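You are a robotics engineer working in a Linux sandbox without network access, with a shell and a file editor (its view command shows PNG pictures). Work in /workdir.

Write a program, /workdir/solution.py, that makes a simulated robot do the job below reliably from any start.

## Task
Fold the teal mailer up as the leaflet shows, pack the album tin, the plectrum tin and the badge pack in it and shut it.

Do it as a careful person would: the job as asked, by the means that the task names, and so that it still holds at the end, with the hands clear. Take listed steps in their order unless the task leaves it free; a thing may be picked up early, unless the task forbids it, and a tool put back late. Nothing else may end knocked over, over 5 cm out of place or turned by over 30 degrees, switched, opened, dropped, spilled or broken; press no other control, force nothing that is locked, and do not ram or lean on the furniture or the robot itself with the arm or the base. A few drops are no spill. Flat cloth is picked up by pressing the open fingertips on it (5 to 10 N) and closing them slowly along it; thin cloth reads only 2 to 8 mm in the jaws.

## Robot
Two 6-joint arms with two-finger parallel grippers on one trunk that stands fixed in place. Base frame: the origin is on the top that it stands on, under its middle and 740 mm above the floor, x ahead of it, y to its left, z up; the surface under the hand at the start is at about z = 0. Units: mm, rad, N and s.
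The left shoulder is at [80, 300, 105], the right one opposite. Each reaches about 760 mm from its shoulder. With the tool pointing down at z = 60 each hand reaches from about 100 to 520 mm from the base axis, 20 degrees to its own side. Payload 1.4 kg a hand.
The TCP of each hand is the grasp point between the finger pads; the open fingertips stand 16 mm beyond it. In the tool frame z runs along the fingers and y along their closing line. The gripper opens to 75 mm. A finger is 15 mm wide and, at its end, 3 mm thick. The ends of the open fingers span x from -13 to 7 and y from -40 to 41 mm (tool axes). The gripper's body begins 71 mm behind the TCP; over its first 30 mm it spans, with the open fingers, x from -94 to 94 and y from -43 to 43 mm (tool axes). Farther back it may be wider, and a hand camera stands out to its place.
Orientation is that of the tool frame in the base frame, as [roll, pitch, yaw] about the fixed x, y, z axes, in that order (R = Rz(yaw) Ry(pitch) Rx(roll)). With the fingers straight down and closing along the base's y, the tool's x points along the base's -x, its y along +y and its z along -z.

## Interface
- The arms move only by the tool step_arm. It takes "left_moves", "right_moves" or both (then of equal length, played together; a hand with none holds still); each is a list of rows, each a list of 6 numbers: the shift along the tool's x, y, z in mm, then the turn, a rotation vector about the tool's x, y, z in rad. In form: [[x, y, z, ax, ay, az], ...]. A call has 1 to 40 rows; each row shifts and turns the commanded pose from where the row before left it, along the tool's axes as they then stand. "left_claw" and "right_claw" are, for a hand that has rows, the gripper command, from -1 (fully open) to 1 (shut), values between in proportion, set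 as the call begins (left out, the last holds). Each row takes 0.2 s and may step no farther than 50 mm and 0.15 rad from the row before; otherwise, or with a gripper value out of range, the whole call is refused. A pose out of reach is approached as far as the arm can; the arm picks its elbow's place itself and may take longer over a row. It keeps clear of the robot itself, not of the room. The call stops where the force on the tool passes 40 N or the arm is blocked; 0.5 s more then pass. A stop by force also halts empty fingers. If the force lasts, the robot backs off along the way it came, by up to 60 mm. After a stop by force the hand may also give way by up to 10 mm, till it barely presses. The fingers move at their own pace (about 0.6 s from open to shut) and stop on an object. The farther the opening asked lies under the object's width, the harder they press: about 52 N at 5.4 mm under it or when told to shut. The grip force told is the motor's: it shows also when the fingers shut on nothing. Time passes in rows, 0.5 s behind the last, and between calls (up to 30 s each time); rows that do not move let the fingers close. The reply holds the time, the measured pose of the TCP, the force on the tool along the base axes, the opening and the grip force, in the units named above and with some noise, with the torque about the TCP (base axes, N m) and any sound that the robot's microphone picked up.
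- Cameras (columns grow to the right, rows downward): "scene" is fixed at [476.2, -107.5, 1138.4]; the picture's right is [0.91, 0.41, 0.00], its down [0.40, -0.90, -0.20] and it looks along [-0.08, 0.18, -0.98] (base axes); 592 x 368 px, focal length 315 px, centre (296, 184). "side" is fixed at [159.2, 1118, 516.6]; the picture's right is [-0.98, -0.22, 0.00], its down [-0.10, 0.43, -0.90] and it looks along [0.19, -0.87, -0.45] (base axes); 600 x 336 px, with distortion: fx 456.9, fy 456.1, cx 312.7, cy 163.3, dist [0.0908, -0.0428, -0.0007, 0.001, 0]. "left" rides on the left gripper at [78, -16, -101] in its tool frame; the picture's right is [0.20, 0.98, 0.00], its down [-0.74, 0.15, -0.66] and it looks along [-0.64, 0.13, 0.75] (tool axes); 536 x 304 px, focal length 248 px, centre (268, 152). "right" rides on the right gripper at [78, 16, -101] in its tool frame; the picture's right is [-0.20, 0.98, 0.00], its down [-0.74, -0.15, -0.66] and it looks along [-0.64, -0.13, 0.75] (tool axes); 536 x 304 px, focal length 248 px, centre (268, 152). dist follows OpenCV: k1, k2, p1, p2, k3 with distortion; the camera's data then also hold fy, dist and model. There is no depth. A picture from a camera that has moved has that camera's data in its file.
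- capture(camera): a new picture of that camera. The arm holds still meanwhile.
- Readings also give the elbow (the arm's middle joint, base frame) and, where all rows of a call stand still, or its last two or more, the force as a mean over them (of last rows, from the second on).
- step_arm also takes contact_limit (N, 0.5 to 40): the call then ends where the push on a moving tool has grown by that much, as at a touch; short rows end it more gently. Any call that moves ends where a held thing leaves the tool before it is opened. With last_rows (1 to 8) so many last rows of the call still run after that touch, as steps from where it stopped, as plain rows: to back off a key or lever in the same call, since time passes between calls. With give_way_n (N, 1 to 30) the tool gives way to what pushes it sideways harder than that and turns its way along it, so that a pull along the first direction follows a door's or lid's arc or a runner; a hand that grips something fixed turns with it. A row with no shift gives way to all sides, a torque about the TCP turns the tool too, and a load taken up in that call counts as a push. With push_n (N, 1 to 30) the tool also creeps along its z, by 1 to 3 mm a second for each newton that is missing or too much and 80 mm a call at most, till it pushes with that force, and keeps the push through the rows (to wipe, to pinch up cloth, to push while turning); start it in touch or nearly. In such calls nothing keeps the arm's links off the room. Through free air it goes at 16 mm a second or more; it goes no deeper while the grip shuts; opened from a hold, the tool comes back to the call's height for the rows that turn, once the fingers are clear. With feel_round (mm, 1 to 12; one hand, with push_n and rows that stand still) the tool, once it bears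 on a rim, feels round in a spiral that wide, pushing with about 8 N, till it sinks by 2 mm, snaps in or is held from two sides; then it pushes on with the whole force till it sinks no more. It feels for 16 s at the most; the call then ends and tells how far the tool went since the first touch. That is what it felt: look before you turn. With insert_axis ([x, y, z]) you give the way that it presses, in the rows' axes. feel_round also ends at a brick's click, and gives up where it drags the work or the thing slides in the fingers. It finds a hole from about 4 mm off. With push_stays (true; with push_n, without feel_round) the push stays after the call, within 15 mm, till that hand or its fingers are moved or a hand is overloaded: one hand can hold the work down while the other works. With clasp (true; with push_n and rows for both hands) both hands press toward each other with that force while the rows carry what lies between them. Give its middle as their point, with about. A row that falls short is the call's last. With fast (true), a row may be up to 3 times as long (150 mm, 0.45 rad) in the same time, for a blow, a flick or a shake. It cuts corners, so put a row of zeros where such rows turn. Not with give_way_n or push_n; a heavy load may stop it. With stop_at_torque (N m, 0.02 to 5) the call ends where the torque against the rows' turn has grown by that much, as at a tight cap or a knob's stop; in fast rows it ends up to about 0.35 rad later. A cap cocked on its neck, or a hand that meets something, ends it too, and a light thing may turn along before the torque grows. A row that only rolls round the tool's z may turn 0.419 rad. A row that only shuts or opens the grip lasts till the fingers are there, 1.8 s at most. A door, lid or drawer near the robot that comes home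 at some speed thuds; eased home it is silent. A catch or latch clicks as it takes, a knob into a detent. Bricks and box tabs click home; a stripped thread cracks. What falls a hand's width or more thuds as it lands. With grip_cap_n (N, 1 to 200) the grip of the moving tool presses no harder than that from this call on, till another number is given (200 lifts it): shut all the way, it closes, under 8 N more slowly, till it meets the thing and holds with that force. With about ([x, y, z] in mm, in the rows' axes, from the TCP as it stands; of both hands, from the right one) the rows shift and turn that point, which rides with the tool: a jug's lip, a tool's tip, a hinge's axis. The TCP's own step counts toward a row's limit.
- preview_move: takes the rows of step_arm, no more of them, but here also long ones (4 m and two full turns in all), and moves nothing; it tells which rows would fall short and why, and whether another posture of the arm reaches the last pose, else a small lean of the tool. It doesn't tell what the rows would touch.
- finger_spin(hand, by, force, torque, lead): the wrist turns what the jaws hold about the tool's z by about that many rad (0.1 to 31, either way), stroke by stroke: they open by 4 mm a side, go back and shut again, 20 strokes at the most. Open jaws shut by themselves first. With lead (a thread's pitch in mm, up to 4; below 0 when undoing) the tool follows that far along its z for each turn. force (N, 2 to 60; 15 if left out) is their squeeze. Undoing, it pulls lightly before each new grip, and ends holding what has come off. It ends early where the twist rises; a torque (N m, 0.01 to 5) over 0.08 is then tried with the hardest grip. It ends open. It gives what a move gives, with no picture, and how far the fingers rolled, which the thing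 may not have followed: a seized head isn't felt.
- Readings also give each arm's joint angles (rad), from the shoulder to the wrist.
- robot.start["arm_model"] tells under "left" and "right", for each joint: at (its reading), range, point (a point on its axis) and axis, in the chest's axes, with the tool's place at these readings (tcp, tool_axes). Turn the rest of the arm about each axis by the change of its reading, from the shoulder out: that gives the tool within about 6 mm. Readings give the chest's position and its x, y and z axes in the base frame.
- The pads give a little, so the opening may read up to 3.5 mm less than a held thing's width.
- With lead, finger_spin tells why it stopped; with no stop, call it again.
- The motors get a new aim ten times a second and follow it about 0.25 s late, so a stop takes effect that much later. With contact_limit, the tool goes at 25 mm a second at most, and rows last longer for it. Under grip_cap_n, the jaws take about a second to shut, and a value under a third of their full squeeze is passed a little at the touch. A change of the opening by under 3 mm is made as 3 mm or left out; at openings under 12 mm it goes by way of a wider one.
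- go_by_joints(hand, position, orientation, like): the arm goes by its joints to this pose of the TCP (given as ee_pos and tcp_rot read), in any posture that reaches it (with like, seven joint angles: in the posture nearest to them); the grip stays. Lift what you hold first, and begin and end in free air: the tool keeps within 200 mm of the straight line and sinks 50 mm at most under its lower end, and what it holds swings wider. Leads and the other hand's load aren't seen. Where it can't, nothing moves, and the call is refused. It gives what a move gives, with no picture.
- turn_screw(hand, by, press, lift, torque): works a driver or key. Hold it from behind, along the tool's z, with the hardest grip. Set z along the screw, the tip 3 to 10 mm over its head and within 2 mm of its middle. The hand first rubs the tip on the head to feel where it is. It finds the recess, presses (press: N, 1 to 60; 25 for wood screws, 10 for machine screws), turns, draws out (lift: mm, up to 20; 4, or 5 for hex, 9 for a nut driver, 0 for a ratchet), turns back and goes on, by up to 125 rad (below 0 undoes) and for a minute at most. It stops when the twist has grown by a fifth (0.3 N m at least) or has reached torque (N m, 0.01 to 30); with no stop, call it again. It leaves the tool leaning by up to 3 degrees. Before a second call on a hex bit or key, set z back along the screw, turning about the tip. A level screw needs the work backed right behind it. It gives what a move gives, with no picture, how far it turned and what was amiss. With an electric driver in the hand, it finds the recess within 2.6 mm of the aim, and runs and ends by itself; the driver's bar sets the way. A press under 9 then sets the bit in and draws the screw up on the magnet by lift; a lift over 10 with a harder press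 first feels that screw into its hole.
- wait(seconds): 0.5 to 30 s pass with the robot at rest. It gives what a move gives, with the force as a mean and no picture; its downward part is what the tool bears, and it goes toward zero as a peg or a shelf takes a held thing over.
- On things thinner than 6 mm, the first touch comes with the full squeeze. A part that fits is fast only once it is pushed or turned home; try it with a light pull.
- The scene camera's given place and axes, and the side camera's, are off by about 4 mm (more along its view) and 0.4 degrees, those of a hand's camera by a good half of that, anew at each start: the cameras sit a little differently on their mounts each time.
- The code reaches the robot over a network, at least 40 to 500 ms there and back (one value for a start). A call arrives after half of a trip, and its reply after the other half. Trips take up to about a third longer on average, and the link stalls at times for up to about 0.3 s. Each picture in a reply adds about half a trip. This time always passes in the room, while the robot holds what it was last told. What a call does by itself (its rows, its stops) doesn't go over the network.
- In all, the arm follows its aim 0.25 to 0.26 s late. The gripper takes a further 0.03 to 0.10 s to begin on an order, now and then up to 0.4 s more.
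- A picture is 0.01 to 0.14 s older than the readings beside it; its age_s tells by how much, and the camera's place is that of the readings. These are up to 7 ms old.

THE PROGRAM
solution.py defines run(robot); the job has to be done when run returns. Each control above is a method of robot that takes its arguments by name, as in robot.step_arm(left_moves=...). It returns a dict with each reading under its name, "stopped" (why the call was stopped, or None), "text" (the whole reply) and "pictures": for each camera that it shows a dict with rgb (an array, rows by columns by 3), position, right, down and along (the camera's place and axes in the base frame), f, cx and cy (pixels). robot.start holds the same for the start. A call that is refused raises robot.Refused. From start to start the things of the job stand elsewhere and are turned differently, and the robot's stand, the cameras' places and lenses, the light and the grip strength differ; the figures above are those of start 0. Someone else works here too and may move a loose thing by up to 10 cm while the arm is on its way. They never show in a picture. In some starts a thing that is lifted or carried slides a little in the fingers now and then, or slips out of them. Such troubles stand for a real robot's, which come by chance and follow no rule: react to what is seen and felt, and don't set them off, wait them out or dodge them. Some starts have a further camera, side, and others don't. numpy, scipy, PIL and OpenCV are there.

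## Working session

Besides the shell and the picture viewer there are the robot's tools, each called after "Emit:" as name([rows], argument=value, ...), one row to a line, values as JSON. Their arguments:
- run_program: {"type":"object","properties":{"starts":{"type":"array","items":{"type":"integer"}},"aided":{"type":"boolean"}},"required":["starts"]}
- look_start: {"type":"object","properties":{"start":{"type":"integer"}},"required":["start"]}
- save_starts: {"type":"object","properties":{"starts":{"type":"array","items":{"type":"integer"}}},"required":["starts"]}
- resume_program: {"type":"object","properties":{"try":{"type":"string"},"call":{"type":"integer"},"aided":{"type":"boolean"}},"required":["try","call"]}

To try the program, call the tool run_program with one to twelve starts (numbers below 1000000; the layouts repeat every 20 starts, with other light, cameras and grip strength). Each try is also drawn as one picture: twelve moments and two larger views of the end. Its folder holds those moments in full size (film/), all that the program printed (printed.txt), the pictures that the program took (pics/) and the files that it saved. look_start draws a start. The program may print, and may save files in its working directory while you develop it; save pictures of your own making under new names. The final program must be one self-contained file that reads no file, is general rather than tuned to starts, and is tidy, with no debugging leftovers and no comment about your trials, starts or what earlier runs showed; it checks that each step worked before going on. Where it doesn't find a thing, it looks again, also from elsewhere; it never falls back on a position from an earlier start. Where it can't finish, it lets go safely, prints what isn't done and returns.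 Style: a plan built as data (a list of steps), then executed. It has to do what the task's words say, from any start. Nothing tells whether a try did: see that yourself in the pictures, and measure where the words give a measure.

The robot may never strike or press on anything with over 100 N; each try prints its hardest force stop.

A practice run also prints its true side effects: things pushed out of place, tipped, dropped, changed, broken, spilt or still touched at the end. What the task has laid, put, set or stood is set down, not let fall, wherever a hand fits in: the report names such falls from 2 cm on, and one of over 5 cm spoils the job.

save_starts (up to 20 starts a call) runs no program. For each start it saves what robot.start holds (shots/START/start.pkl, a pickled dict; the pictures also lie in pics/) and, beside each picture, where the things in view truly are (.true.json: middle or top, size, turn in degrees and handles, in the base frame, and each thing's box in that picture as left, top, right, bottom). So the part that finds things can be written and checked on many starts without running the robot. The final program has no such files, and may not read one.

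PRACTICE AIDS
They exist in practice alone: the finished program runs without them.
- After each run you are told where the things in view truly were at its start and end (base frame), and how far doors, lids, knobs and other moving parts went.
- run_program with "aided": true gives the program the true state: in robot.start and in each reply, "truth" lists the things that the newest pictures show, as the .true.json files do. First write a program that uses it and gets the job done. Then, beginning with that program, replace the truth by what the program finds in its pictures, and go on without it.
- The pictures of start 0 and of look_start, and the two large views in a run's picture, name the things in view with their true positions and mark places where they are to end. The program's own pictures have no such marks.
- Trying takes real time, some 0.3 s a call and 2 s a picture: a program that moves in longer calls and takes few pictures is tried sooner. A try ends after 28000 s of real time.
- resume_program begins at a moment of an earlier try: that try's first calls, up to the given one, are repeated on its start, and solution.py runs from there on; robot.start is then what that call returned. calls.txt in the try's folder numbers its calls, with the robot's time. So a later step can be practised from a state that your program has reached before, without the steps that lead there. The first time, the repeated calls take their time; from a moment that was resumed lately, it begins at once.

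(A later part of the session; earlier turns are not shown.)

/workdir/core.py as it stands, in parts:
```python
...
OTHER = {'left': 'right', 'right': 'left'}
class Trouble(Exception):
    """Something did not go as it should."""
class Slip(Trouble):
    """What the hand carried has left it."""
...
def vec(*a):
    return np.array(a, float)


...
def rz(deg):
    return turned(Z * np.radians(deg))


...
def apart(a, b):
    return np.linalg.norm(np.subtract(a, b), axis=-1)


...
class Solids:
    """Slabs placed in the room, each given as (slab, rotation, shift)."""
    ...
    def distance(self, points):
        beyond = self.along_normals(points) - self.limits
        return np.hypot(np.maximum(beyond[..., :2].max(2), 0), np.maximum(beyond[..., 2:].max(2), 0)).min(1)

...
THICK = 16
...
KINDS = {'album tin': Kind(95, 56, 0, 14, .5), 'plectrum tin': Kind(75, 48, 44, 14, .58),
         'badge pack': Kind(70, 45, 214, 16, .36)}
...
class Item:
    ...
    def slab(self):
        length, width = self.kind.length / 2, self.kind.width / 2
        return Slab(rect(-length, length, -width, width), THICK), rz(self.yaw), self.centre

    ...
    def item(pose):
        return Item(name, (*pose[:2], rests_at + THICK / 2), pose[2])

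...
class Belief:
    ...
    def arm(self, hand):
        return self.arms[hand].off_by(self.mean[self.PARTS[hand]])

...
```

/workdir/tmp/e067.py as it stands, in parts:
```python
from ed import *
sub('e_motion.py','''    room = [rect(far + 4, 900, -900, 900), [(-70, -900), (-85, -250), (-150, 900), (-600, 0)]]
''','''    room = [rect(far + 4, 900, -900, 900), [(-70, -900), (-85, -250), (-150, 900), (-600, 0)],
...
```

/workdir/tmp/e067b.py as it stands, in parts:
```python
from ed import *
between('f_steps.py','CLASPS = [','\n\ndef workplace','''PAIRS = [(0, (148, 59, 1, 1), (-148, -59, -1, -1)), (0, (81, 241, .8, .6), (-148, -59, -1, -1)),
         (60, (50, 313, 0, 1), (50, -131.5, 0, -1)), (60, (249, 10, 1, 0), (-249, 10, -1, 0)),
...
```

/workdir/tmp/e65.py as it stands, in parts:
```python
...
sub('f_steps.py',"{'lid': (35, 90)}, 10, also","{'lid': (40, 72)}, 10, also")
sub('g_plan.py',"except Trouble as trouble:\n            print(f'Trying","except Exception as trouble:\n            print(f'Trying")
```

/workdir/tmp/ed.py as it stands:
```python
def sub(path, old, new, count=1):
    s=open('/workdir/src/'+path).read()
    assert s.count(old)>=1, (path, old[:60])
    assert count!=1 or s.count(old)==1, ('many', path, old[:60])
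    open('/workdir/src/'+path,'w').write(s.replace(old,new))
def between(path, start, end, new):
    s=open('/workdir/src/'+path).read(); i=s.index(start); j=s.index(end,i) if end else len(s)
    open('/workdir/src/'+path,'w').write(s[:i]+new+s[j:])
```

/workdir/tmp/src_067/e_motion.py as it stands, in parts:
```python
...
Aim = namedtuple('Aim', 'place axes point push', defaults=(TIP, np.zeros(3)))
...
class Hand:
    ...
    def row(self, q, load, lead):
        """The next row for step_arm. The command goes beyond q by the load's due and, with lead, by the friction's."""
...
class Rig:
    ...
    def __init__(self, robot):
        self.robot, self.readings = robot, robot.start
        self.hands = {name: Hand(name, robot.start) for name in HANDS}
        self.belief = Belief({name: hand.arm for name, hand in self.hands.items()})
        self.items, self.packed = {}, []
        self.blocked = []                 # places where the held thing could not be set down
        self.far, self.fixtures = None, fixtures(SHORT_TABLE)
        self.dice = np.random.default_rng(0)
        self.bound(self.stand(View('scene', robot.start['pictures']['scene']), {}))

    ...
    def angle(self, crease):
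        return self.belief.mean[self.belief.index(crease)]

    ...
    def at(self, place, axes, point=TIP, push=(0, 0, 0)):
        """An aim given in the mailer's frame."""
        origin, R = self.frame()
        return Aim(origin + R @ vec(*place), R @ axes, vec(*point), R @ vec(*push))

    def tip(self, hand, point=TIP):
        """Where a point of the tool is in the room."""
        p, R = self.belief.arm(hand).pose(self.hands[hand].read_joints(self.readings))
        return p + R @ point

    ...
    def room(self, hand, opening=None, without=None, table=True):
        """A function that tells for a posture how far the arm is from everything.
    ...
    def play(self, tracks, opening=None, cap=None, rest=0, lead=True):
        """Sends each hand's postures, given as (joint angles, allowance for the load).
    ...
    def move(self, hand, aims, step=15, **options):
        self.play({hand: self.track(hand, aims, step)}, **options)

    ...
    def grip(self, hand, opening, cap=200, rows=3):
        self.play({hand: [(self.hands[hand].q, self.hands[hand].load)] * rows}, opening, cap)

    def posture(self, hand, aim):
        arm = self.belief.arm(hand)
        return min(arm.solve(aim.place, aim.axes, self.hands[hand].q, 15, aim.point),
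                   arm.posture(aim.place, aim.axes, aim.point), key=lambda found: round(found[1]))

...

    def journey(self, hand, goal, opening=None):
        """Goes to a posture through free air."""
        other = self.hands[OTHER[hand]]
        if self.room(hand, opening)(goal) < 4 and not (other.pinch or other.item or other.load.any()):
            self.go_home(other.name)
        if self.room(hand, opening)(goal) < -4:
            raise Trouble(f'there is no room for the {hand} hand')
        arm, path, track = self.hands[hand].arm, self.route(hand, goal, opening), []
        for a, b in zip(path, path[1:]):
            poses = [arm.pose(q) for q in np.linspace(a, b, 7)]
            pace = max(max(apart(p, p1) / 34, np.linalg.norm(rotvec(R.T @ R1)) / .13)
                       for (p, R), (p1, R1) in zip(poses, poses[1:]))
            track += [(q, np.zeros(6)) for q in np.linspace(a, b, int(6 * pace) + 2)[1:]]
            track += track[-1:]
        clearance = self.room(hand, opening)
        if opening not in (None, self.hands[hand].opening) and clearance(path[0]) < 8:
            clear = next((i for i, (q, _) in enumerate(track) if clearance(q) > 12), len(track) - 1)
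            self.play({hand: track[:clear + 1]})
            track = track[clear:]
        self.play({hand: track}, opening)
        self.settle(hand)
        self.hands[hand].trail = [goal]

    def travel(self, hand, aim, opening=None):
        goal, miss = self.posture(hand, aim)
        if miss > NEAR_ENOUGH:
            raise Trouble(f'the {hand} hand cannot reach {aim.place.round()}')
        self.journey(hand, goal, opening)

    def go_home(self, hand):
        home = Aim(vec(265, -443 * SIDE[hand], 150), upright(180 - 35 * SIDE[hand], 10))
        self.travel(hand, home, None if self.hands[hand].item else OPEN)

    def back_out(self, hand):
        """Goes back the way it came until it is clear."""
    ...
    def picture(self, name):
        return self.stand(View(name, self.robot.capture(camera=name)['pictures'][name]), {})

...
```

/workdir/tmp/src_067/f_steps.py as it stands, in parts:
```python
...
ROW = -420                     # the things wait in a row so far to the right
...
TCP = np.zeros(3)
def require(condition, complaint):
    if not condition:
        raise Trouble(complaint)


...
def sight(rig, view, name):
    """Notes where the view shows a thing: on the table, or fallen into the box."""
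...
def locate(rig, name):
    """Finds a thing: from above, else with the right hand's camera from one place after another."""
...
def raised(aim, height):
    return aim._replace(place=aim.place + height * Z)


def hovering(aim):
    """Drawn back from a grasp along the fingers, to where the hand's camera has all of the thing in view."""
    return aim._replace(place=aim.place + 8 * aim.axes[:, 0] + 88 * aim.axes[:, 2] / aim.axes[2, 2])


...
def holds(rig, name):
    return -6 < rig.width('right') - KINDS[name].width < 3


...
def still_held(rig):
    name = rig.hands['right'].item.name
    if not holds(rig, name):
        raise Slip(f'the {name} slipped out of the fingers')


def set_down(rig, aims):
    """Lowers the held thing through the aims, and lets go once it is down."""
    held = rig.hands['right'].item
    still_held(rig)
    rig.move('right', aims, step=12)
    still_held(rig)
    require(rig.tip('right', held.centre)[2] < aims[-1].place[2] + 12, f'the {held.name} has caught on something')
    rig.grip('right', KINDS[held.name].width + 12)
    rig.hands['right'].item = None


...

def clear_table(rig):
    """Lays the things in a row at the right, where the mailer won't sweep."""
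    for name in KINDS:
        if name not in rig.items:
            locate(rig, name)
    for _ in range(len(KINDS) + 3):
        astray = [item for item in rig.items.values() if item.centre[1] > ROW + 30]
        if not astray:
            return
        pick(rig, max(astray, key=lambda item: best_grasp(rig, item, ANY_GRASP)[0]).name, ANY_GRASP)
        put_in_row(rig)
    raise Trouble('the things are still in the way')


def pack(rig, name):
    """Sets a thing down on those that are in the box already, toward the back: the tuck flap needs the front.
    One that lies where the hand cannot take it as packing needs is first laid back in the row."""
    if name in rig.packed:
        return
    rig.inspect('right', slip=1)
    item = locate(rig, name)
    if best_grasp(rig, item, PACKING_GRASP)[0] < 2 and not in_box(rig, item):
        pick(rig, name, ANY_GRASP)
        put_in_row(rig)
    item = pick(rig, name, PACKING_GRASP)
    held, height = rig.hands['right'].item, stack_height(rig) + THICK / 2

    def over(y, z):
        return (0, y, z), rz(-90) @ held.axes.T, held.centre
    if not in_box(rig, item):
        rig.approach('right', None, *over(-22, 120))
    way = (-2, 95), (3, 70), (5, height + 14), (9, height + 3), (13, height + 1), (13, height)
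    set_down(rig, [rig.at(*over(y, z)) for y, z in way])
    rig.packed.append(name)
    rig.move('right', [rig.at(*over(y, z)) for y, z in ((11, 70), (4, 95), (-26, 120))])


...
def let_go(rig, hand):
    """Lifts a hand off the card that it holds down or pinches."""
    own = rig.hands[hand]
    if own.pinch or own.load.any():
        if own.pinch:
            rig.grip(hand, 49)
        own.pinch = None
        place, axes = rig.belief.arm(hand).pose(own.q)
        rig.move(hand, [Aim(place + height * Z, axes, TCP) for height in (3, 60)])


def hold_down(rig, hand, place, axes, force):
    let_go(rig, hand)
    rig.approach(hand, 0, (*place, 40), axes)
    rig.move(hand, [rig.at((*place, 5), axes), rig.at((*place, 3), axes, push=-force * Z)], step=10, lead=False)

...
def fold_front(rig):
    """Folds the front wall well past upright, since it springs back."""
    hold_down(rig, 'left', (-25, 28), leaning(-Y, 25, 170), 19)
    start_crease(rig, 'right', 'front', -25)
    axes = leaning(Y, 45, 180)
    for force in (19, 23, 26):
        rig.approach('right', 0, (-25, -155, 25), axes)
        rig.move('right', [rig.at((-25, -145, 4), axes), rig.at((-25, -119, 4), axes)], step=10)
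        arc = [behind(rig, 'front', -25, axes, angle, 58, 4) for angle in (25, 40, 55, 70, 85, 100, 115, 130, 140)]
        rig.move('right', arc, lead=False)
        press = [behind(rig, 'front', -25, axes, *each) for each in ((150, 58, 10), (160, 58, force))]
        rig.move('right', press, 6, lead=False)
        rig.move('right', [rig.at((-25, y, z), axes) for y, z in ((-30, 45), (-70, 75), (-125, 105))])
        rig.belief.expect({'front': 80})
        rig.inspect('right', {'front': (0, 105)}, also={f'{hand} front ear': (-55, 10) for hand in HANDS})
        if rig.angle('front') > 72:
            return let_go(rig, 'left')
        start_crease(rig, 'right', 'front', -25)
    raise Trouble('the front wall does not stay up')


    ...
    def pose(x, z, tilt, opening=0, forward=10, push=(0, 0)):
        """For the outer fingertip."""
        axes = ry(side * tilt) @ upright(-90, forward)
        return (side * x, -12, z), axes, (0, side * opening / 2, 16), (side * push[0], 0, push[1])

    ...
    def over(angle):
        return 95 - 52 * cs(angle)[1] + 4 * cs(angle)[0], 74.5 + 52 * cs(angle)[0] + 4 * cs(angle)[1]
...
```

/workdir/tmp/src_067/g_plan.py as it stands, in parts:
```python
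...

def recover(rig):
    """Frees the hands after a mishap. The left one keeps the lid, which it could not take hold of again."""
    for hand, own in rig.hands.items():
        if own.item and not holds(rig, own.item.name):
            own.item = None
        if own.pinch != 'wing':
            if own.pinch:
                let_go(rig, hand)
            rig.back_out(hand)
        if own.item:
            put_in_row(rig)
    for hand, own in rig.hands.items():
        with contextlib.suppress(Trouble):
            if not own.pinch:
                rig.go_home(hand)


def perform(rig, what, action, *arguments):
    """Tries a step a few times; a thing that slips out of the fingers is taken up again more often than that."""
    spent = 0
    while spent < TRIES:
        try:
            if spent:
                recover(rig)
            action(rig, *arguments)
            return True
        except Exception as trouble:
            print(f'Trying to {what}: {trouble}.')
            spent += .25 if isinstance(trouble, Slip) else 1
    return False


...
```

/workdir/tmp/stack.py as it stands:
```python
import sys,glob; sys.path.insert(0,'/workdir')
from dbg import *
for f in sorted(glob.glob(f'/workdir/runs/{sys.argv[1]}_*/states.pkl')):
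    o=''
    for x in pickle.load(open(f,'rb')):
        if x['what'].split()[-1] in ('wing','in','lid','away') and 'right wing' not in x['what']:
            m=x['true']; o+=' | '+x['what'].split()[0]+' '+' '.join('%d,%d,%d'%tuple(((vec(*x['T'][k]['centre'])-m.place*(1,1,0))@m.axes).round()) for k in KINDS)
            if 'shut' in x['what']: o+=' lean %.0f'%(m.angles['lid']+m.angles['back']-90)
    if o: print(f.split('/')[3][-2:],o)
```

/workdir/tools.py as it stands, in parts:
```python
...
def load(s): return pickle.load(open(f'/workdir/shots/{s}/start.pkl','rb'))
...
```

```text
truly, at the start (base frame, mm): teal mailer middle [217.0, 71.0, 2.0], turned -27.0 degrees; album tin middle [269.0, -165.0, 8.0], turned 141.0 degrees; teal mailer inside top [219.0, 75.0, 3.0], turned -27.0 degrees; plectrum tin middle [581.0, -293.0, 8.0], turned 93.0 degrees; badge pack middle [459.0, -163.0, 8.0], turned -82.0 degrees; teal mailer tuck flap middle [346.0, 319.0, 2.0], turned to -0.0 degrees (shut 90.0, open 0.0); teal mailer right lid wing middle [406.0, 186.0, 2.0], turned to 0.0 degrees (shut 90.0, open 0.0); teal mailer lid middle [304.0, 239.0, 2.0], turned to -0.0 degrees (shut 90.0, open 0.0); teal mailer back wall middle [261.0, 156.0, 2.0], turned to -0.0 degrees (shut 90.0, open 0.0); teal mailer left lid wing middle [203.0, 292.0, 2.0], turned to 0.0 degrees (shut 90.0, open 0.0); teal mailer right back ear middle [368.0, 99.0, 2.0], turned to 0.0 degrees (shut 90.0, open 0.0); mailer leaflet middle [629.0, 455.0, 133.0], turned -90.0 degrees; teal mailer right front ear middle [281.0, -68.0, 2.0], turned to -0.0 degrees (shut 90.0, open 0.0); teal mailer left back ear middle [153.0, 211.0, 2.0], turned to 0.0 degrees (shut 90.0, open 0.0); teal mailer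 right inner wall middle [407.0, -27.0, 2.0], turned to 0.0 degrees (shut 90.0, open 0.0); teal mailer right wall top middle [372.0, -9.0, 2.0], turned to 0.0 degrees (shut 90.0, open 0.0)
truly, at the end (base frame, mm): teal mailer middle [315.0, -45.0, 2.0], turned -87.0 degrees; album tin middle [322.0, -49.0, 11.0], turned -176.0 degrees; teal mailer inside top [319.0, -45.0, 3.0], turned -87.0 degrees; plectrum tin middle [325.0, -45.0, 27.0], turned -177.0 degrees; badge pack middle [326.0, -45.0, 43.0], turned 3.0 degrees; teal mailer right wall top middle [320.0, -140.0, 75.0], turned to 79.9 degrees (shut 90.0, open 0.0); teal mailer right front ear middle [287.0, -142.0, 37.0], turned to 89.5 degrees (shut 90.0, open 0.0); teal mailer right outer wall middle [320.0, -144.0, 38.0], turned to 89.7 degrees (shut 90.0, open 0.0); teal mailer right inner wall middle [320.0, -136.0, 40.0], turned to 99.4 degrees (shut 90.0, open 0.0); teal mailer right lid wing middle [321.0, -132.0, 45.0], turned to 89.2 degrees (shut 90.0, open 0.0); teal mailer right back ear middle [352.0, -138.0, 36.0], turned to 89.5 degrees (shut 90.0, open 0.0); mailer leaflet middle [629.0, 455.0, 133.0], turned -90.0 degrees; bench video light middle [296.0, 760.0, 257.0], turned 54.0 degrees; teal mailer left wall top middle [310.0, 50.0, 75.0], turned to 80.3 degrees (shut 90.0, open 0.0); teal mailer left outer wall middle [310.0, 53.0, 38.0], turned to 89.7 degrees (shut 90.0, open 0.0); teal mailer lid middle [315.0, -45.0, 72.0], turned to 91.3 degrees (shut 90.0, open 0.0)
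truly, parts that move: teal mailer tuck flap turns from 90 (shut) to 0 (open) degrees: -0 at the start, -0 to 120.5 on the way, 88.4 at the end; teal mailer right lid wing turns from 90 (shut) to 0 (open) degrees: 0 at the start, 0 to 111.5 on the way, 89.2 at the end; teal mailer lid turns from 90 (shut) to 0 (open) degrees: -0 at the start, -1.7 to 91.3 on the way, 91.3 at the end; teal mailer back wall turns from 90 (shut) to 0 (open) degrees: -0 at the start, -0.1 to 151.2 on the way, 91 at the end; teal mailer left lid wing turns from 90 (shut) to 0 (open) degrees: 0 at the start, -3 to 172 on the way, 103.2 at the end; teal mailer right back ear turns from 90 (shut) to 0 (open) degrees: 0 at the start, -36.7 to 171.9 on the way, 89.5 at the end; teal mailer right front ear turns from 90 (shut) to 0 (open) degrees: -0 at the start, -52.6 to 172 on the way, 89.5 at the end; teal mailer left back ear turns from 90 (shut) to 0 (open) degrees: 0 at the start, -36.7 to 152.1 on the way, 89.5 at the end
!170 the right hand finds no free way.
475 F=89 B=91 L=91 T=88 lFE=90 lBE=90 lWg=103 lO=90 lW=80 lI=99 rFE=90 rBE=90 rWg=89 rO=90 rW=80 rI=99 @315,-45,0,-87

start 202: the program ran to its end; ended at 878 s after 482 calls; force stops 0; side effects: none; picture: runs/068_start202/film.png
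truly, at the start (base frame, mm): teal mailer middle [416.0, 39.0, 2.0], turned -93.0 degrees; album tin middle [189.0, -181.0, 8.0], turned 125.0 degrees; teal mailer inside top [420.0, 39.0, 3.0], turned -93.0 degrees; plectrum tin middle [548.0, -227.0, 8.0], turned -93.0 degrees; badge pack middle [302.0, -261.0, 8.0], turned 136.0 degrees; teal mailer left inner wall middle [426.0, 253.0, 2.0], turned to 0.0 degrees (shut 90.0, open 0.0); teal mailer left wall top middle [424.0, 214.0, 2.0], turned to 0.0 degrees (shut 90.0, open 0.0); teal mailer left outer wall middle [423.0, 174.0, 2.0], turned to -0.0 degrees (shut 90.0, open 0.0); teal mailer right inner wall middle [406.0, -175.0, 2.0], turned to 0.0 degrees (shut 90.0, open 0.0); teal mailer left front ear middle [328.0, 165.0, 2.0], turned to -0.0 degrees (shut 90.0, open 0.0); teal mailer right wall top middle [408.0, -135.0, 2.0], turned to 0.0 degrees (shut 90.0, open 0.0); teal mailer left back ear middle [516.0, 156.0, 2.0], turned to 0.0 degrees (shut 90.0, open 0.0); teal mailer right outer wall middle [410.0, -96.0, 2.0], turned to -0.0 degrees (shut 90.0, open 0.0); teal mailer right front ear middle [316.0, -78.0, 2.0], turned to -0.0 degrees (shut 90.0, open 0.0); teal mailer right back ear middle [504.0, -87.0, 2.0], turned to 0.0 degrees (shut 90.0, open 0.0); teal mailer left lid wing middle [611.0, 144.0, 2.0], turned to 0.0 degrees (shut 90.0, open 0.0)
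truly, at the end (base frame, mm): teal mailer middle [312.0, -29.0, 2.0], turned -89.0 degrees; album tin middle [321.0, -30.0, 11.0], turned 1.0 degrees; teal mailer inside top [316.0, -29.0, 3.0], turned -89.0 degrees; plectrum tin middle [321.0, -30.0, 27.0], turned 1.0 degrees; teal mailer right wall top middle [314.0, -124.0, 75.0], turned to 80.2 degrees (shut 90.0, open 0.0); teal mailer right front ear middle [281.0, -125.0, 37.0], turned to 89.5 degrees (shut 90.0, open 0.0); teal mailer right outer wall middle [314.0, -128.0, 38.0], turned to 89.7 degrees (shut 90.0, open 0.0); teal mailer right inner wall middle [314.0, -121.0, 40.0], turned to 99.2 degrees (shut 90.0, open 0.0); teal mailer right lid wing middle [315.0, -117.0, 45.0], turned to 89.2 degrees (shut 90.0, open 0.0); teal mailer right back ear middle [346.0, -124.0, 36.0], turned to 89.5 degrees (shut 90.0, open 0.0); mailer leaflet middle [629.0, 505.0, 133.0], turned -90.0 degrees; teal mailer left wall top middle [310.0, 66.0, 75.0], turned to 81.8 degrees (shut 90.0, open 0.0); teal mailer left outer wall middle [310.0, 69.0, 38.0], turned to 89.7 degrees (shut 90.0, open 0.0); teal mailer left front ear middle [277.0, 65.0, 37.0], turned to 89.5 degrees (shut 90.0, open 0.0); teal mailer left inner wall middle [310.0, 62.0, 40.0], turned to 97.6 degrees (shut 90.0, open 0.0); teal mailer left back ear middle [342.0, 67.0, 36.0], turned to 89.5 degrees (shut 90.0, open 0.0)
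truly, parts that move: teal mailer left inner wall turns from 90 (shut) to 0 (open) degrees: 0 at the start, -0.1 to 103.2 on the way, 97.6 at the end; teal mailer left wall top turns from 90 (shut) to 0 (open) degrees: 0 at the start, 0 to 98.2 on the way, 81.8 at the end; teal mailer left outer wall turns from 90 (shut) to 0 (open) degrees: -0 at the start, -0.1 to 90.2 on the way, 89.7 at the end; teal mailer right inner wall turns from 90 (shut) to 0 (open) degrees: 0 at the start, 0 to 110.7 on the way, 99.2 at the end; teal mailer left front ear turns from 90 (shut) to 0 (open) degrees: -0 at the start, -35.9 to 170.3 on the way, 89.5 at the end; teal mailer right wall top turns from 90 (shut) to 0 (open) degrees: 0 at the start, 0 to 96.1 on the way, 80.2 at the end; teal mailer left back ear turns from 90 (shut) to 0 (open) degrees: 0 at the start, -36.7 to 163.9 on the way, 89.5 at the end; teal mailer right outer wall turns from 90 (shut) to 0 (open) degrees: -0 at the start, -0 to 90.3 on the way, 89.7 at the end

482 F=89 B=91 L=91 T=88 lFE=90 lBE=90 lWg=103 lO=90 lW=82 lI=98 rFE=90 rBE=90 rWg=89 rO=90 rW=80 rI=99 @312,-29,0,-89

start 211: the program ran to its end; ended at 848 s after 480 calls; force stops 0; side effects: none; picture: runs/068_start211/film.png
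truly, at the start (base frame, mm): teal mailer middle [382.0, 129.0, 2.0], turned 132.0 degrees; album tin middle [376.0, -341.0, 8.0], turned -127.0 degrees; teal mailer inside top [379.0, 127.0, 3.0], turned 132.0 degrees; plectrum tin middle [421.0, -141.0, 8.0], turned -82.0 degrees; badge pack middle [574.0, -215.0, 8.0], turned 76.0 degrees; teal mailer right front ear middle [372.0, 282.0, 2.0], turned to -0.0 degrees (shut 90.0, open 0.0); teal mailer front wall middle [453.0, 193.0, 2.0], turned to 0.0 degrees (shut 90.0, open 0.0); teal mailer right outer wall middle [293.0, 230.0, 2.0], turned to -0.0 degrees (shut 90.0, open 0.0); teal mailer right wall top middle [266.0, 260.0, 2.0], turned to 0.0 degrees (shut 90.0, open 0.0); teal mailer right inner wall middle [240.0, 289.0, 2.0], turned to 0.0 degrees (shut 90.0, open 0.0); teal mailer right back ear middle [231.0, 157.0, 2.0], turned to 0.0 degrees (shut 90.0, open 0.0); teal mailer left lid wing middle [317.0, -82.0, 2.0], turned to 0.0 degrees (shut 90.0, open 0.0); teal mailer left front ear middle [533.0, 101.0, 2.0], turned to -0.0 degrees (shut 90.0, open 0.0); teal mailer back wall middle [311.0, 66.0, 2.0], turned to -0.0 degrees (shut 90.0, open 0.0); mailer leaflet middle [629.0, 455.0, 133.0], turned -90.0 degrees; teal mailer left back ear middle [393.0, -24.0, 2.0], turned to 0.0 degrees (shut 90.0, open 0.0)
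truly, at the end (base frame, mm): teal mailer middle [312.0, -23.0, 2.0], turned -87.0 degrees; album tin middle [320.0, -22.0, 11.0], turned -177.0 degrees; teal mailer inside top [316.0, -23.0, 3.0], turned -87.0 degrees; plectrum tin middle [321.0, -21.0, 27.0], turned -177.0 degrees; badge pack middle [325.0, -20.0, 43.0], turned 4.0 degrees; teal mailer right wall top middle [317.0, -118.0, 75.0], turned to 80.3 degrees (shut 90.0, open 0.0); teal mailer right front ear middle [284.0, -120.0, 37.0], turned to 89.5 degrees (shut 90.0, open 0.0); teal mailer right outer wall middle [317.0, -121.0, 38.0], turned to 89.7 degrees (shut 90.0, open 0.0); teal mailer right inner wall middle [317.0, -114.0, 40.0], turned to 99.1 degrees (shut 90.0, open 0.0); teal mailer right lid wing middle [318.0, -110.0, 45.0], turned to 89.2 degrees (shut 90.0, open 0.0); teal mailer right back ear middle [349.0, -116.0, 36.0], turned to 89.5 degrees (shut 90.0, open 0.0); bench video light middle [296.0, 760.0, 257.0], turned 54.0 degrees; mailer leaflet middle [629.0, 455.0, 133.0], turned -90.0 degrees; teal mailer left wall top middle [306.0, 72.0, 75.0], turned to 81.4 degrees (shut 90.0, open 0.0); teal mailer left outer wall middle [306.0, 75.0, 38.0], turned to 89.7 degrees (shut 90.0, open 0.0); teal mailer left front ear middle [274.0, 70.0, 37.0], turned to 89.5 degrees (shut 90.0, open 0.0)
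truly, parts that move: teal mailer right front ear turns from 90 (shut) to 0 (open) degrees: -0 at the start, -39.9 to 171.1 on the way, 89.5 at the end; teal mailer front wall turns from 90 (shut) to 0 (open) degrees: 0 at the start, 0 to 150.9 on the way, 89.3 at the end; teal mailer right outer wall turns from 90 (shut) to 0 (open) degrees: -0 at the start, -0 to 90.3 on the way, 89.7 at the end; teal mailer right wall top turns from 90 (shut) to 0 (open) degrees: 0 at the start, 0 to 98.1 on the way, 80.3 at the end; teal mailer right inner wall turns from 90 (shut) to 0 (open) degrees: 0 at the start, 0 to 111.2 on the way, 99.1 at the end; teal mailer right back ear turns from 90 (shut) to 0 (open) degrees: 0 at the start, -45.3 to 171.8 on the way, 89.5 at the end; teal mailer left lid wing turns from 90 (shut) to 0 (open) degrees: 0 at the start, 0 to 172 on the way, 103.2 at the end; teal mailer left front ear turns from 90 (shut) to 0 (open) degrees: -0 at the start, -39.9 to 168.8 on the way, 89.5 at the end

480 F=89 B=91 L=91 T=88 lFE=90 lBE=90 lWg=103 lO=90 lW=81 lI=98 rFE=90 rBE=90 rWg=89 rO=90 rW=80 rI=99 @312,-23,0,-87

start 200: the program ran to its end; ended at 382 s after 214 calls; force stops 0; side effects: mo box is still touched; picture: runs/068_start200/film.png
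truly, at the start (base frame, mm): teal mailer middle [213.0, 84.0, 2.0], turned -88.0 degrees; album tin middle [390.0, -226.0, 8.0], turned -145.0 degrees; teal mailer inside top [217.0, 84.0, 3.0], turned -88.0 degrees; plectrum tin middle [542.0, -287.0, 8.0], turned -101.0 degrees; badge pack middle [487.0, -135.0, 8.0], turned 1.0 degrees; teal mailer left lid wing middle [398.0, 205.0, 2.0], turned to 0.0 degrees (shut 90.0, open 0.0); teal mailer left back ear middle [302.0, 209.0, 2.0], turned to 0.0 degrees (shut 90.0, open 0.0); teal mailer left inner wall middle [205.0, 298.0, 2.0], turned to 0.0 degrees (shut 90.0, open 0.0); teal mailer left wall top middle [206.0, 259.0, 2.0], turned to 0.0 degrees (shut 90.0, open 0.0); teal mailer lid middle [402.0, 91.0, 2.0], turned to -0.0 degrees (shut 90.0, open 0.0); teal mailer left outer wall middle [208.0, 219.0, 2.0], turned to -0.0 degrees (shut 90.0, open 0.0); teal mailer tuck flap middle [492.0, 94.0, 2.0], turned to -0.0 degrees (shut 90.0, open 0.0); teal mailer back wall middle [308.0, 87.0, 2.0], turned to -0.0 degrees (shut 90.0, open 0.0); teal mailer right inner wall middle [220.0, -130.0, 2.0], turned to 0.0 degrees (shut 90.0, open 0.0); teal mailer right lid wing middle [406.0, -23.0, 2.0], turned to 0.0 degrees (shut 90.0, open 0.0); teal mailer right wall top middle [219.0, -91.0, 2.0], turned to 0.0 degrees (shut 90.0, open 0.0)
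truly, at the end (base frame, mm): teal mailer middle [349.0, -95.0, 2.0], turned -4.0 degrees; album tin middle [381.0, -424.0, 8.0], turned 179.0 degrees; teal mailer inside top [350.0, -91.0, 3.0], turned -4.0 degrees; plectrum tin middle [269.0, -421.0, 8.0], turned 180.0 degrees; badge pack middle [486.0, -425.0, 8.0], turned -1.0 degrees; teal mailer back wall middle [357.0, 0.0, 2.0], turned to 0.1 degrees (shut 90.0, open 0.0); teal mailer front wall middle [344.0, -159.0, 37.0], turned to 82.4 degrees (shut 90.0, open 0.0); teal mailer left back ear middle [236.0, 8.0, 2.0], turned to 0.2 degrees (shut 90.0, open 0.0); teal mailer right front ear middle [461.0, -181.0, 35.0], turned to -29.6 degrees (shut 90.0, open 0.0); teal mailer left outer wall middle [215.0, -85.0, 2.0], turned to 0.0 degrees (shut 90.0, open 0.0); teal mailer left front ear middle [226.0, -162.0, 35.0], turned to -29.6 degrees (shut 90.0, open 0.0); teal mailer left wall top middle [175.0, -81.0, 2.0], turned to 0.0 degrees (shut 90.0, open 0.0); teal mailer lid middle [364.0, 94.0, 2.0], turned to -0.1 degrees (shut 90.0, open 0.0); teal mailer right back ear middle [478.0, -11.0, 2.0], turned to 0.1 degrees (shut 90.0, open 0.0); teal mailer right outer wall middle [484.0, -106.0, 2.0], turned to -0.0 degrees (shut 90.0, open 0.0); teal mailer left lid wing middle [250.0, 103.0, 2.0], turned to 0.1 degrees (shut 90.0, open 0.0)
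truly, parts that move: teal mailer left lid wing turns from 90 (shut) to 0 (open) degrees: 0 at the start, 0 to 0.6 on the way, 0.1 at the end; teal mailer left back ear turns from 90 (shut) to 0 (open) degrees: 0 at the start, 0 to 0.2 on the way, 0.2 at the end; teal mailer left inner wall turns from 90 (shut) to 0 (open) degrees: 0 at the start, 0 to 0.1 on the way, -0 at the end; teal mailer left wall top turns from 90 (shut) to 0 (open) degrees: 0 at the start, 0 to 0.4 on the way, 0 at the end; teal mailer lid turns from 90 (shut) to 0 (open) degrees: -0 at the start, -0.1 to -0 on the way, -0.1 at the end; teal mailer left outer wall turns from 90 (shut) to 0 (open) degrees: -0 at the start, -0 to 0.6 on the way, 0 at the end; teal mailer tuck flap turns from 90 (shut) to 0 (open) degrees: -0 at the start, -0 to 41.3 on the way, 16.6 at the end; teal mailer back wall turns from 90 (shut) to 0 (open) degrees: -0 at the start, -0.1 to 0.1 on the way, 0.1 at the end
!212 the arm fell short.
!213 the arm fell short.
!214 the arm fell short.
FAILED fold up the front wall
214 F=82 T=17 lFE=-30 rFE=-30 @349,-95,0,-4
```

```bash
cd /workdir; ./L 068_start218 176 189 | cut -c1-330; echo; ./L 068_start200 200 214 | cut -c1-330; echo; ./L 068_start208 170 182 | cut -c1-250; echo; ./L 068_start203 164 174 | cut -c1-250
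```

```text
176 fold_front  r[-24,-21,38] e[1,-4,-4] F[1,-5,3] F=135
177 fold_front  r[-24,-13,25] e[1,-7,0] F[0,-7,19] F=151 lFE=-41 rFE=-41
178 fold_front  r[-23,-125,101] e[2,0,-4] F[-3,3,-1] F=82 lFE=-27 rFE=-27
180   LOOK right d[-1,5,0.4] F:82/82(32,39/44) lFE:-25/-27(0,7/8?) rFE:1/-27(0,0/0?)
183   LOOK right d[-2,5,0.5] lFE:-28/-27(10,15/18) rFE:-26/-27(20,20/21)
186   LOOK right d[-2,5,0.5] lFE:-28/-27(15,20/23) rFE:-26/-27(25,25/25)
187 let_go  l[-25,17,45] e[0,1,-18] F[-1,1,-3] GAP3  left hand out of reach, approached as far as the arm can: row 11 (row 11: the arm would meet the other arm; short by 13.0 mm and 0.0 rad)
187 !! Trying to fold up the front wall: the arm fell short.
188 back_out  l[-25,17,45] e[0,1,11] F[-1,1,-3]  left hand out of reach, approached as far as the arm can: row 1 (row 1: the arm would meet the other arm; short by 13.0 mm and 0.0 rad)
188 !! Trying to fold up the front wall: the arm fell short.
189 back_out  l[-25,17,45] e[0,1,11] F[-1,0,-3]  left hand out of reach, approached as far as the arm can: row 1 (row 1: the arm would meet the other arm; short by 6.0 mm and 0.017 rad)
189 !! Trying to fold up the front wall: the arm fell short.
189 ## END t=368 cpu=27 F=82 T=20 lFE=-27 rFE=-27 @342,-98,0,2

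200 fold_front  r[-25,-124,104] e[0,1,-1] F[-3,2,-1] F=83 lFE=-30 rFE=-30
202   LOOK right d[-2,2,0.9] F:82/83(31,31/40) lFE:9/-30(0,0/3?) rFE:1/-30(0,0/2?)
205   LOOK right d[-2,2,0.9] lFE:-29/-30(22,22/23) rFE:-15/-30(0,0/0?)
208   LOOK right d[-2,2,0.9] lFE:-31/-30(22,22/22) rFE:-31/-30(25,25/25)
211   LOOK right d[-2,2,0.9] rFE:-29/-30(12,12/12)
212 let_go  l[-29,27,3] e[-4,11,-60] F[-1,4,2] GAP-17 NEAR:lJ5-rJ5-1  @350,-95,0,-5 left hand out of reach, approached as far as the arm can: row 5 (row 5: the arm would meet the other arm; short by 5.0 mm and 0.017 rad)
212 !! Trying to fold up the front wall: the arm fell short.
213 back_out  l[-30,27,3] e[-4,10,-36] F[-1,3,2] GAP-11 NEAR:lJ5-rJ58  left hand out of reach, approached as far as the arm can: row 1 (row 1: the arm would meet the other arm; short by 20.0 mm and 0.052 rad)
213 !! Trying to fold up the front wall: the arm fell short.
214 back_out  l[-30,27,3] e[-4,10,-36] F[-1,2,0] GAP-11 NEAR:lJ5-rJ5-1  left hand out of reach, approached as far as the arm can: row 1 (row 1: the arm would meet the other arm; short by 19.0 mm and 0.052 rad)
214 !! Trying to fold up the front wall: the arm fell short.
214 ## END t=382 cpu=28 F=82 T=17 lFE=-30 rFE=-30 @349,-95,0,-4

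170   LOOK right d[-2,4,0.0] F:82/82(35,83/93) lFE:-27/-25(0,18/21?) rFE:-7/-25(0,0/3?)
173   LOOK right d[-2,4,0.1] lFE:-26/-25(25,43/46) rFE:-26/-25(20,20/20)
176   LOOK right d[-2,4,0.1] lFE:-26/-25(21,39/42) rFE:-26/-25(25,25/25)
177 let_go  l[-24,23,59] e[1,1,-4] F[-1,0,-3] 
177 ## fold up the back wall t=359 F=82 T=16 lFE=-25 rFE=-25 @327,-109,0,3 14:59
177 !! Trying to fold up the back wall: the right hand finds no free way.
180 approach>travel  r[-142,15,39] e[-1,0,-1] F[1,-1,2] w0.0/41 
182   LOOK right d[-2,5,0.0]

166   LOOK right d[6,3,0.2] lFE:-33/-32(25,30/33) rFE:-32/-32(22,22/22)
169   LOOK right d[6,3,0.2] rFE:-32/-32(21,21/21)
170 let_go  l[-24,18,59] e[1,3,-4] F[0,1,-3] 
170 ## fold up the back wall t=294 F=83 T=21 lFE=-32 rFE=-32 @338,-109,0,-3 14:57
170 !! Trying to fold up the back wall: the right hand finds no free way.
173 approach>travel  r[-157,15,39] e[1,0,-1] F[0,-1,2] w0.0/39 
```

```bash
cd /workdir && ./L 068_start207 412 446 | cut -c1-220; grep -H "leant" runs/068*/log.txt | cut -c1-250; grep -c FORCED runs/068*/log.txt | grep -v ":0"
```

```text
413 take_aim>travel  r[390,127,88] e[1,0,-1] F[-2,-3,-2] w74.6/0  stops so far: 1, the hardest at 40 N
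415 pick  r[386,178,3] e[0,-2,-1] F[0,-3,1] w74.6/0  stops so far: 1, the hardest at 40 N
416 pick>grip  r[387,178,3] e[1,-2,-1] F[0,-3,2] w55.0/58  stops so far: 1, the hardest at 40 N
417 pick  r[385,176,40] e[-1,-5,-6] F[0,-2,-3]  stops so far: 1, the hardest at 40 N
417    TIGHT right {'other': -53, 'tuck': 24} [276. -26. 129.]
419 approach>travel  r[-64,-102,209] e[0,0,-3] F[0,1,1]  stops so far: 1, the hardest at 40 N
420 approach>travel  r[0,-34,116] e[0,-1,1] F[-1,0,2]  stops so far: 1, the hardest at 40 N
422   LOOK right d[0,-2,0.2]
423 set_down  r[1,1,5] e[1,-1,0] F[1,-2,2]  stops so far: 1, the hardest at 40 N
424 set_down>grip  r[-1,2,6] e[-1,1,0] F[0,0,1] w68.2/0  stops so far: 1, the hardest at 40 N
425 pack  r[1,-39,112] e[1,-1,-2] F[0,2,-1]  stops so far: 1, the hardest at 40 N
425 ## pack the plectrum tin t=797 F=89 B=89 T=17 lFE=90 lBE=90 lO=90 lW=82 lI=97 rFE=90 rBE=90 rO=90 rW=81 rI=98 @316,-25,0,-90 15:15
427   LOOK right d[-1,-2,-0.6]
430 take_aim>travel  r[390,-67,88] e[0,-2,-1] F[0,3,3] w74.9/0  stops so far: 1, the hardest at 40 N
432 pick  r[388,-15,3] e[-1,-1,-1] F[1,-1,2] w67.8/0  stops so far: 1, the hardest at 40 N
433 pick>grip  r[389,-14,2] e[0,0,-2] F[1,0,3] w47.0/58  stops so far: 1, the hardest at 40 N
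434 pick  r[387,-16,46] e[-2,-2,0] F[-2,-2,-4]  stops so far: 1, the hardest at 40 N
435 approach>travel  r[0,-33,110] e[0,-1,-4] F[-2,0,2]  stops so far: 1, the hardest at 40 N
437   LOOK right d[-1,-2,-0.6]
438 set_down  r[-9,10,42] e[-9,7,20] F[-2,-3,11]  stops so far: 1, the hardest at 40 N
438 !! Trying to pack the plectrum tin: the plectrum tin has caught on something.
439 back_out  r[4,-8,48] e[4,-2,-7] F[1,1,-3]  stops so far: 1, the hardest at 40 N
441 put_in_row>travel  r[390,168,42] e[-1,-2,1] F[0,3,0]  stops so far: 1, the hardest at 40 N
442 put_in_row>set_down  r[395,184,24] e[4,14,21] F[-1,0,7]  stops so far: 1, the hardest at 40 N
442 !! Trying to pack the plectrum tin: the plectrum tin has caught on something.
443 back_out  r[392,176,28] e[1,6,4] F[-1,0,-2]  stops so far: 1, the hardest at 40 N
445 put_in_row>travel  r[393,-31,41] e[0,-1,0] F[2,3,1]  stops so far: 1, the hardest at 40 N
446 put_in_row>set_down  r[403,-10,23] e[10,20,20] F[-2,-2,11]  stops so far: 1, the hardest at 40 N
446 !! Trying to pack the plectrum tin: the plectrum tin has caught on something.
446 ## END t=844 cpu=73 F=89 B=89 T=17 lFE=90 lBE=90 lO=90 lW=82 lI=97 rFE=90 rBE=90 rO=90 rW=81 rI=98 @316,-25,0,-90
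runs/068_start203/log.txt:1
runs/068_start213/log.txt:1
```

```bash
cd /workdir/tmp && cat > e069.py <<'E'
from ed import *
sub('e_motion.py','''    def journey(self, hand, goal, opening=None):
        """Goes to a posture through free air."""
        other = self.hands[OTHER[hand]]
        if self.room(hand, opening)(goal) < 4 and not (other.pinch or other.item or other.load.any()):
            self.go_home(other.name)
''','''    def make_room(self, hand, goal, opening=None):
        """Sends the other hand home if it is idle and this one would be cramped in that posture."""
        other = self.hands[OTHER[hand]]
        if self.room(hand, opening)(goal) < 4 and not (other.pinch or other.item or other.load.any()):
            self.go_home(other.name)

    def journey(self, hand, goal, opening=None):
        """Goes to a posture through free air."""
        self.make_room(hand, goal, opening)
''')
sub('e_motion.py','''        self.blocked = []                 # places where the held thing could not be set down
''','')
sub('f_steps.py','''        if own.pinch:
            rig.grip(hand, 49)
        own.pinch = None
        place, axes = rig.belief.arm(hand).pose(own.q)
        rig.move(hand, [Aim(place + height * Z, axes, TCP) for height in (3, 60)])
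''','''        place, axes = rig.belief.arm(hand).pose(own.q)
        track = rig.track(hand, [Aim(place + height * Z, axes, TCP) for height in (3, 60)], 15)
        rig.make_room(hand, track[-1][0], 49)
        if own.pinch:
            rig.grip(hand, 49)
        own.pinch = None
        rig.play({hand: track})
''')
sub('f_steps.py','''        if rig.angle('front') > 72:
            return let_go(rig, 'left')
''','''        if rig.angle('front') > 72:
            rig.go_home('right')
            return let_go(rig, 'left')
''')
between('f_steps.py','def set_down(','def clear_table','''def set_down(rig, aims, slack=12):
    """Lowers the held thing through the aims. Lets go if it gets down to within slack, and tells whether it did."""
    held = rig.hands['right'].item
    still_held(rig)
    rig.move('right', aims, step=12)
    still_held(rig)
    if rig.tip('right', held.centre)[2] < aims[-1].place[2] + slack:
        rig.grip('right', KINDS[held.name].width + 12)
        rig.hands['right'].item = None
    return not rig.hands['right'].item


def free_place(rig, kind, blocked):
    """The far end of the row, or else where the row leaves such a thing and the fingers most room."""
    view = rig.picture('scene')
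    for name in list(rig.items):
        sight(rig, view, name)
    others = Solids([item.slab() for item in rig.items.values()] + rig.fixtures)
    spread = [(x * kind.length, y * kind.width, 0) for x in np.linspace(-.5, .5, 9) for y in np.linspace(-.5, .5, 5)]
    spread += [(x, side * (kind.width / 2 + 6), 0) for x in (-14, 0, 14) for side in (-1, 1)]

    def gap(place):
        return min(others.distance(place + spread).min(), 18, *(apart(place, each) / 5 for each in blocked))
    return max((vec(x, y, THICK / 2 + 1) for y in (ROW, ROW - 25, ROW + 20)
                for x in np.arange(min(490, rig.far - 120), 225, -10)), key=gap)


def put_in_row(rig):
    """Sets the held thing down in the row. If it touches too early in a second place too, it hangs low
    in the fingers and is down all the same."""
    held, blocked = rig.hands['right'].item, []
    for slack in (12, 32, 45):
        aim = Aim(free_place(rig, KINDS[held.name], blocked), rz(180) @ held.axes.T, held.centre)
        rig.travel('right', raised(aim, 26 + slack))
        if set_down(rig, [raised(aim, 12), aim], slack):
            rig.move('right', [raised(aim, 30), hovering(aim)], step=25)
            return sight(rig, rig.picture('right'), held.name) or locate(rig, held.name)
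        rig.move('right', [raised(aim, 60)])
        blocked.append(aim.place)
    raise Trouble(f'the {held.name} does not get down to the table')


''')
sub('f_steps.py','''    set_down(rig, [rig.at(*over(y, z)) for y, z in way])
''','''    if not set_down(rig, [rig.at(*over(y, z)) for y, z in way]):
        raise Slip(f'the {name} does not get down into the box')
''')
between('g_plan.py','def recover','def perform','''def recover(rig):
    """Frees the hands after a mishap, in two rounds, since one may be in the other's way.
    The left one keeps the lid, which it could not take hold of again."""
    for hand, own in [*rig.hands.items()] * 2:
        if own.item and not holds(rig, own.item.name):
            own.item = None
        if own.pinch != 'wing':
            with contextlib.suppress(Trouble):
                if own.pinch:
                    let_go(rig, hand)
                rig.back_out(hand)
                if own.item:
                    put_in_row(rig)
                rig.go_home(hand)
    require(not rig.hands['right'].item, 'the right hand cannot put down what it holds')


''')
E
python e069.py; cd ..; python build.py; grep -n "class Slip\|class Bump\|class Trouble" -A2 core.py; grep -n "blocked" core.py dev.py tmp/fake*.py
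```

```text
26:class Trouble(Exception):
27-    """Something did not go as it should."""
28-
--
30:class Slip(Trouble):
31-    """What the hand carried has left it."""
32-
--
34:class Bump(Trouble):
35-    """The robot stopped because a hand met too much force."""
36-
core.py:1325:def free_place(rig, kind, blocked):
core.py:1335:        return min(others.distance(place + spread).min(), 18, *(apart(place, each) / 5 for each in blocked))
core.py:1343:    held, blocked = rig.hands['right'].item, []
core.py:1345:        aim = Aim(free_place(rig, KINDS[held.name], blocked), rz(180) @ held.axes.T, held.centre)
core.py:1351:        blocked.append(aim.place)
```

```bash
cd /workdir && sed -i 's/    """What the hand carried has left it."""/    """What the hand carried has left it, or has slid in the fingers."""/' src/a_geom.py && python build.py; grep -H '!!' runs/068*/log.txt runs/066*/log.txt | cut -c6-130 | sed 's/.log.txt//'; grep -H "MISFIT" runs/068*/log.txt | cut -c6-120; grep -Ho "^[0-9]* [a-z_>]* .*NEAR:[a-zA-Z0-9]*-\(pole\|wall\|behind\|chair\|leaf\|table\|own\)-\?[0-3] " runs/068*/log.txt | sed 's/.log.txt//; s/ [lr]\[.*NEAR/ NEAR/' | cut -c6-100; grep -H "out of reach" runs/068*/log.txt | grep -v "start218\|start200" | sed 's/.log.txt//; s/ [lr]\[.*hand out of reach, approached as far as the arm can//' | cut -c6-170; python tmp/stack.py 068
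```

```text
068_start200:212 !! Trying to fold up the front wall: the arm fell short.
068_start200:213 !! Trying to fold up the front wall: the arm fell short.
068_start200:214 !! Trying to fold up the front wall: the arm fell short.
068_start203:170 !! Trying to fold up the back wall: the right hand finds no free way.
068_start207:197 !! Trying to fold up the front wall: stopped in row 2 (left hand): the force on the tool passed its 
068_start207:438 !! Trying to pack the plectrum tin: the plectrum tin has caught on something.
068_start207:442 !! Trying to pack the plectrum tin: the plectrum tin has caught on something.
068_start207:446 !! Trying to pack the plectrum tin: the plectrum tin has caught on something.
068_start208:177 !! Trying to fold up the back wall: the right hand finds no free way.
068_start218:187 !! Trying to fold up the front wall: the arm fell short.
068_start218:188 !! Trying to fold up the front wall: the arm fell short.
068_start218:189 !! Trying to fold up the front wall: the arm fell short.
066_start68:340 !! Trying to pack the album tin: there is no room for the right hand.
066_start68:346 !! Trying to pack the album tin: there is no room for the right hand.
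066_start68:352 !! Trying to pack the album tin: there is no room for the right hand.
066_start74:79 !! Trying to slide the mailer into place: the hands cannot get at the mailer.
066_start74:81 !! Trying to slide the mailer into place: the hands cannot get at the mailer.
066_start74:83 !! Trying to slide the mailer into place: the hands cannot get at the mailer.
068_start202/log.txt:234   MISFIT right d[-15,-10,9.2] ~rBE
068_start203/log.txt:230   MISFIT left d[18,11,-0.7] B:85/82(10,76/114?) lBE:83/25(10,10/14?) ~B ~L ~lWg
068_start203/log.txt:230   MISFIT left d[14,4,-0.7] B:85/82(11,78/116?) lBE:83/25(11,11/15?) ~B ~L ~lWg
068_start203/log.txt:233   MISFIT left d[17,12,-0.7] B:85/82(33,77/124?) L:0/0(31,75/104?) lBE:83/25(0,0/18?) lWg:0
068_start203/log.txt:233   MISFIT left d[16,-1,-0.7] B:85/82(30,80/129?) L:0/0(30,74/104?) lBE:83/25(0,0/19?) lWg:0
068_start206/log.txt:60   MISFIT left d[28,-2,9.2] ~B ~rBE
068_start202:21 pick  NEAR:rfore-chair2 
068_start203:462 inspect>vantage  NEAR:rfore-chair-3 
068_start206:279 sweep_finger  NEAR:lpalm-leaf3 
068_start208:456 travel  NEAR:rfore-chair-3 
068_start213:323 sweep_finger  NEAR:lpalm-leaf3 
068_start213:550 tuck_in  NEAR:rfore-chair1 
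068_start228:67 stroke>travel  NEAR:rfore-chair1 
068_start228:70 stroke  NEAR:rfore-chair2 
068_start228:447 inspect>vantage  NEAR:rfore-chair-2 
02  | fold 2,10,11 1,11,27 1,12,43 | tuck 0,10,13 0,10,29 -1,11,45 | shut 1,8,13 0,8,29 0,10,46 lean 66 | take 1,9,11 1,9,27 -2,16,46
03  | fold 3,8,11 1,11,27 1,13,43 | tuck 3,8,14 0,10,30 0,11,46 | shut 3,7,13 1,9,29 1,10,45 lean 67 | take 4,7,11 1,10,27 1,11,43
06  | fold 3,9,11 -7,11,27 -3,16,43 | tuck 3,9,12 -6,9,28 -3,15,44 | shut 2,7,12 -7,8,28 -3,13,45 lean 67 | take 3,7,11 -7,9,27 -3,15,43
08  | fold 2,10,11 0,13,27 1,12,43 | tuck 1,9,13 0,12,29 1,11,45 | shut 2,8,12 0,11,28 1,11,44 lean 68 | take 1,9,11 0,11,27 1,11,43
11  | fold -1,10,11 -2,10,27 -2,14,43 | tuck -1,9,12 -1,9,28 -2,13,44 | shut 0,8,13 -1,8,29 -2,12,45 lean 67 | take -1,8,11 -2,9,27 -2,13,43
13  | fold 3,10,11 1,12,27 2,12,43 | tuck 2,9,14 1,10,30 1,11,46 | shut 4,8,12 2,10,28 3,10,44 lean 68 | take 3,9,11 3,10,27 3,11,43
14  | fold 0,10,11 -1,11,27 -1,11,43 | tuck -1,9,13 -1,10,29 0,10,45 | shut -1,7,13 -1,8,29 -1,8,45 lean 67 | take -1,8,11 -2,9,27 -1,10,43
17  | fold 1,9,11 0,9,27 0,10,43 | tuck -1,9,13 -1,9,29 -2,10,45 | shut 0,8,14 0,8,30 -1,9,46 lean 68 | take 0,8,11 0,8,27 0,10,43
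28  | fold 2,10,11 1,12,27 0,12,43 | tuck 1,8,13 1,11,29 0,10,45 | shut 2,7,13 1,9,29 1,9,45 lean 67 | take 2,8,11 1,11,27 1,11,43
```

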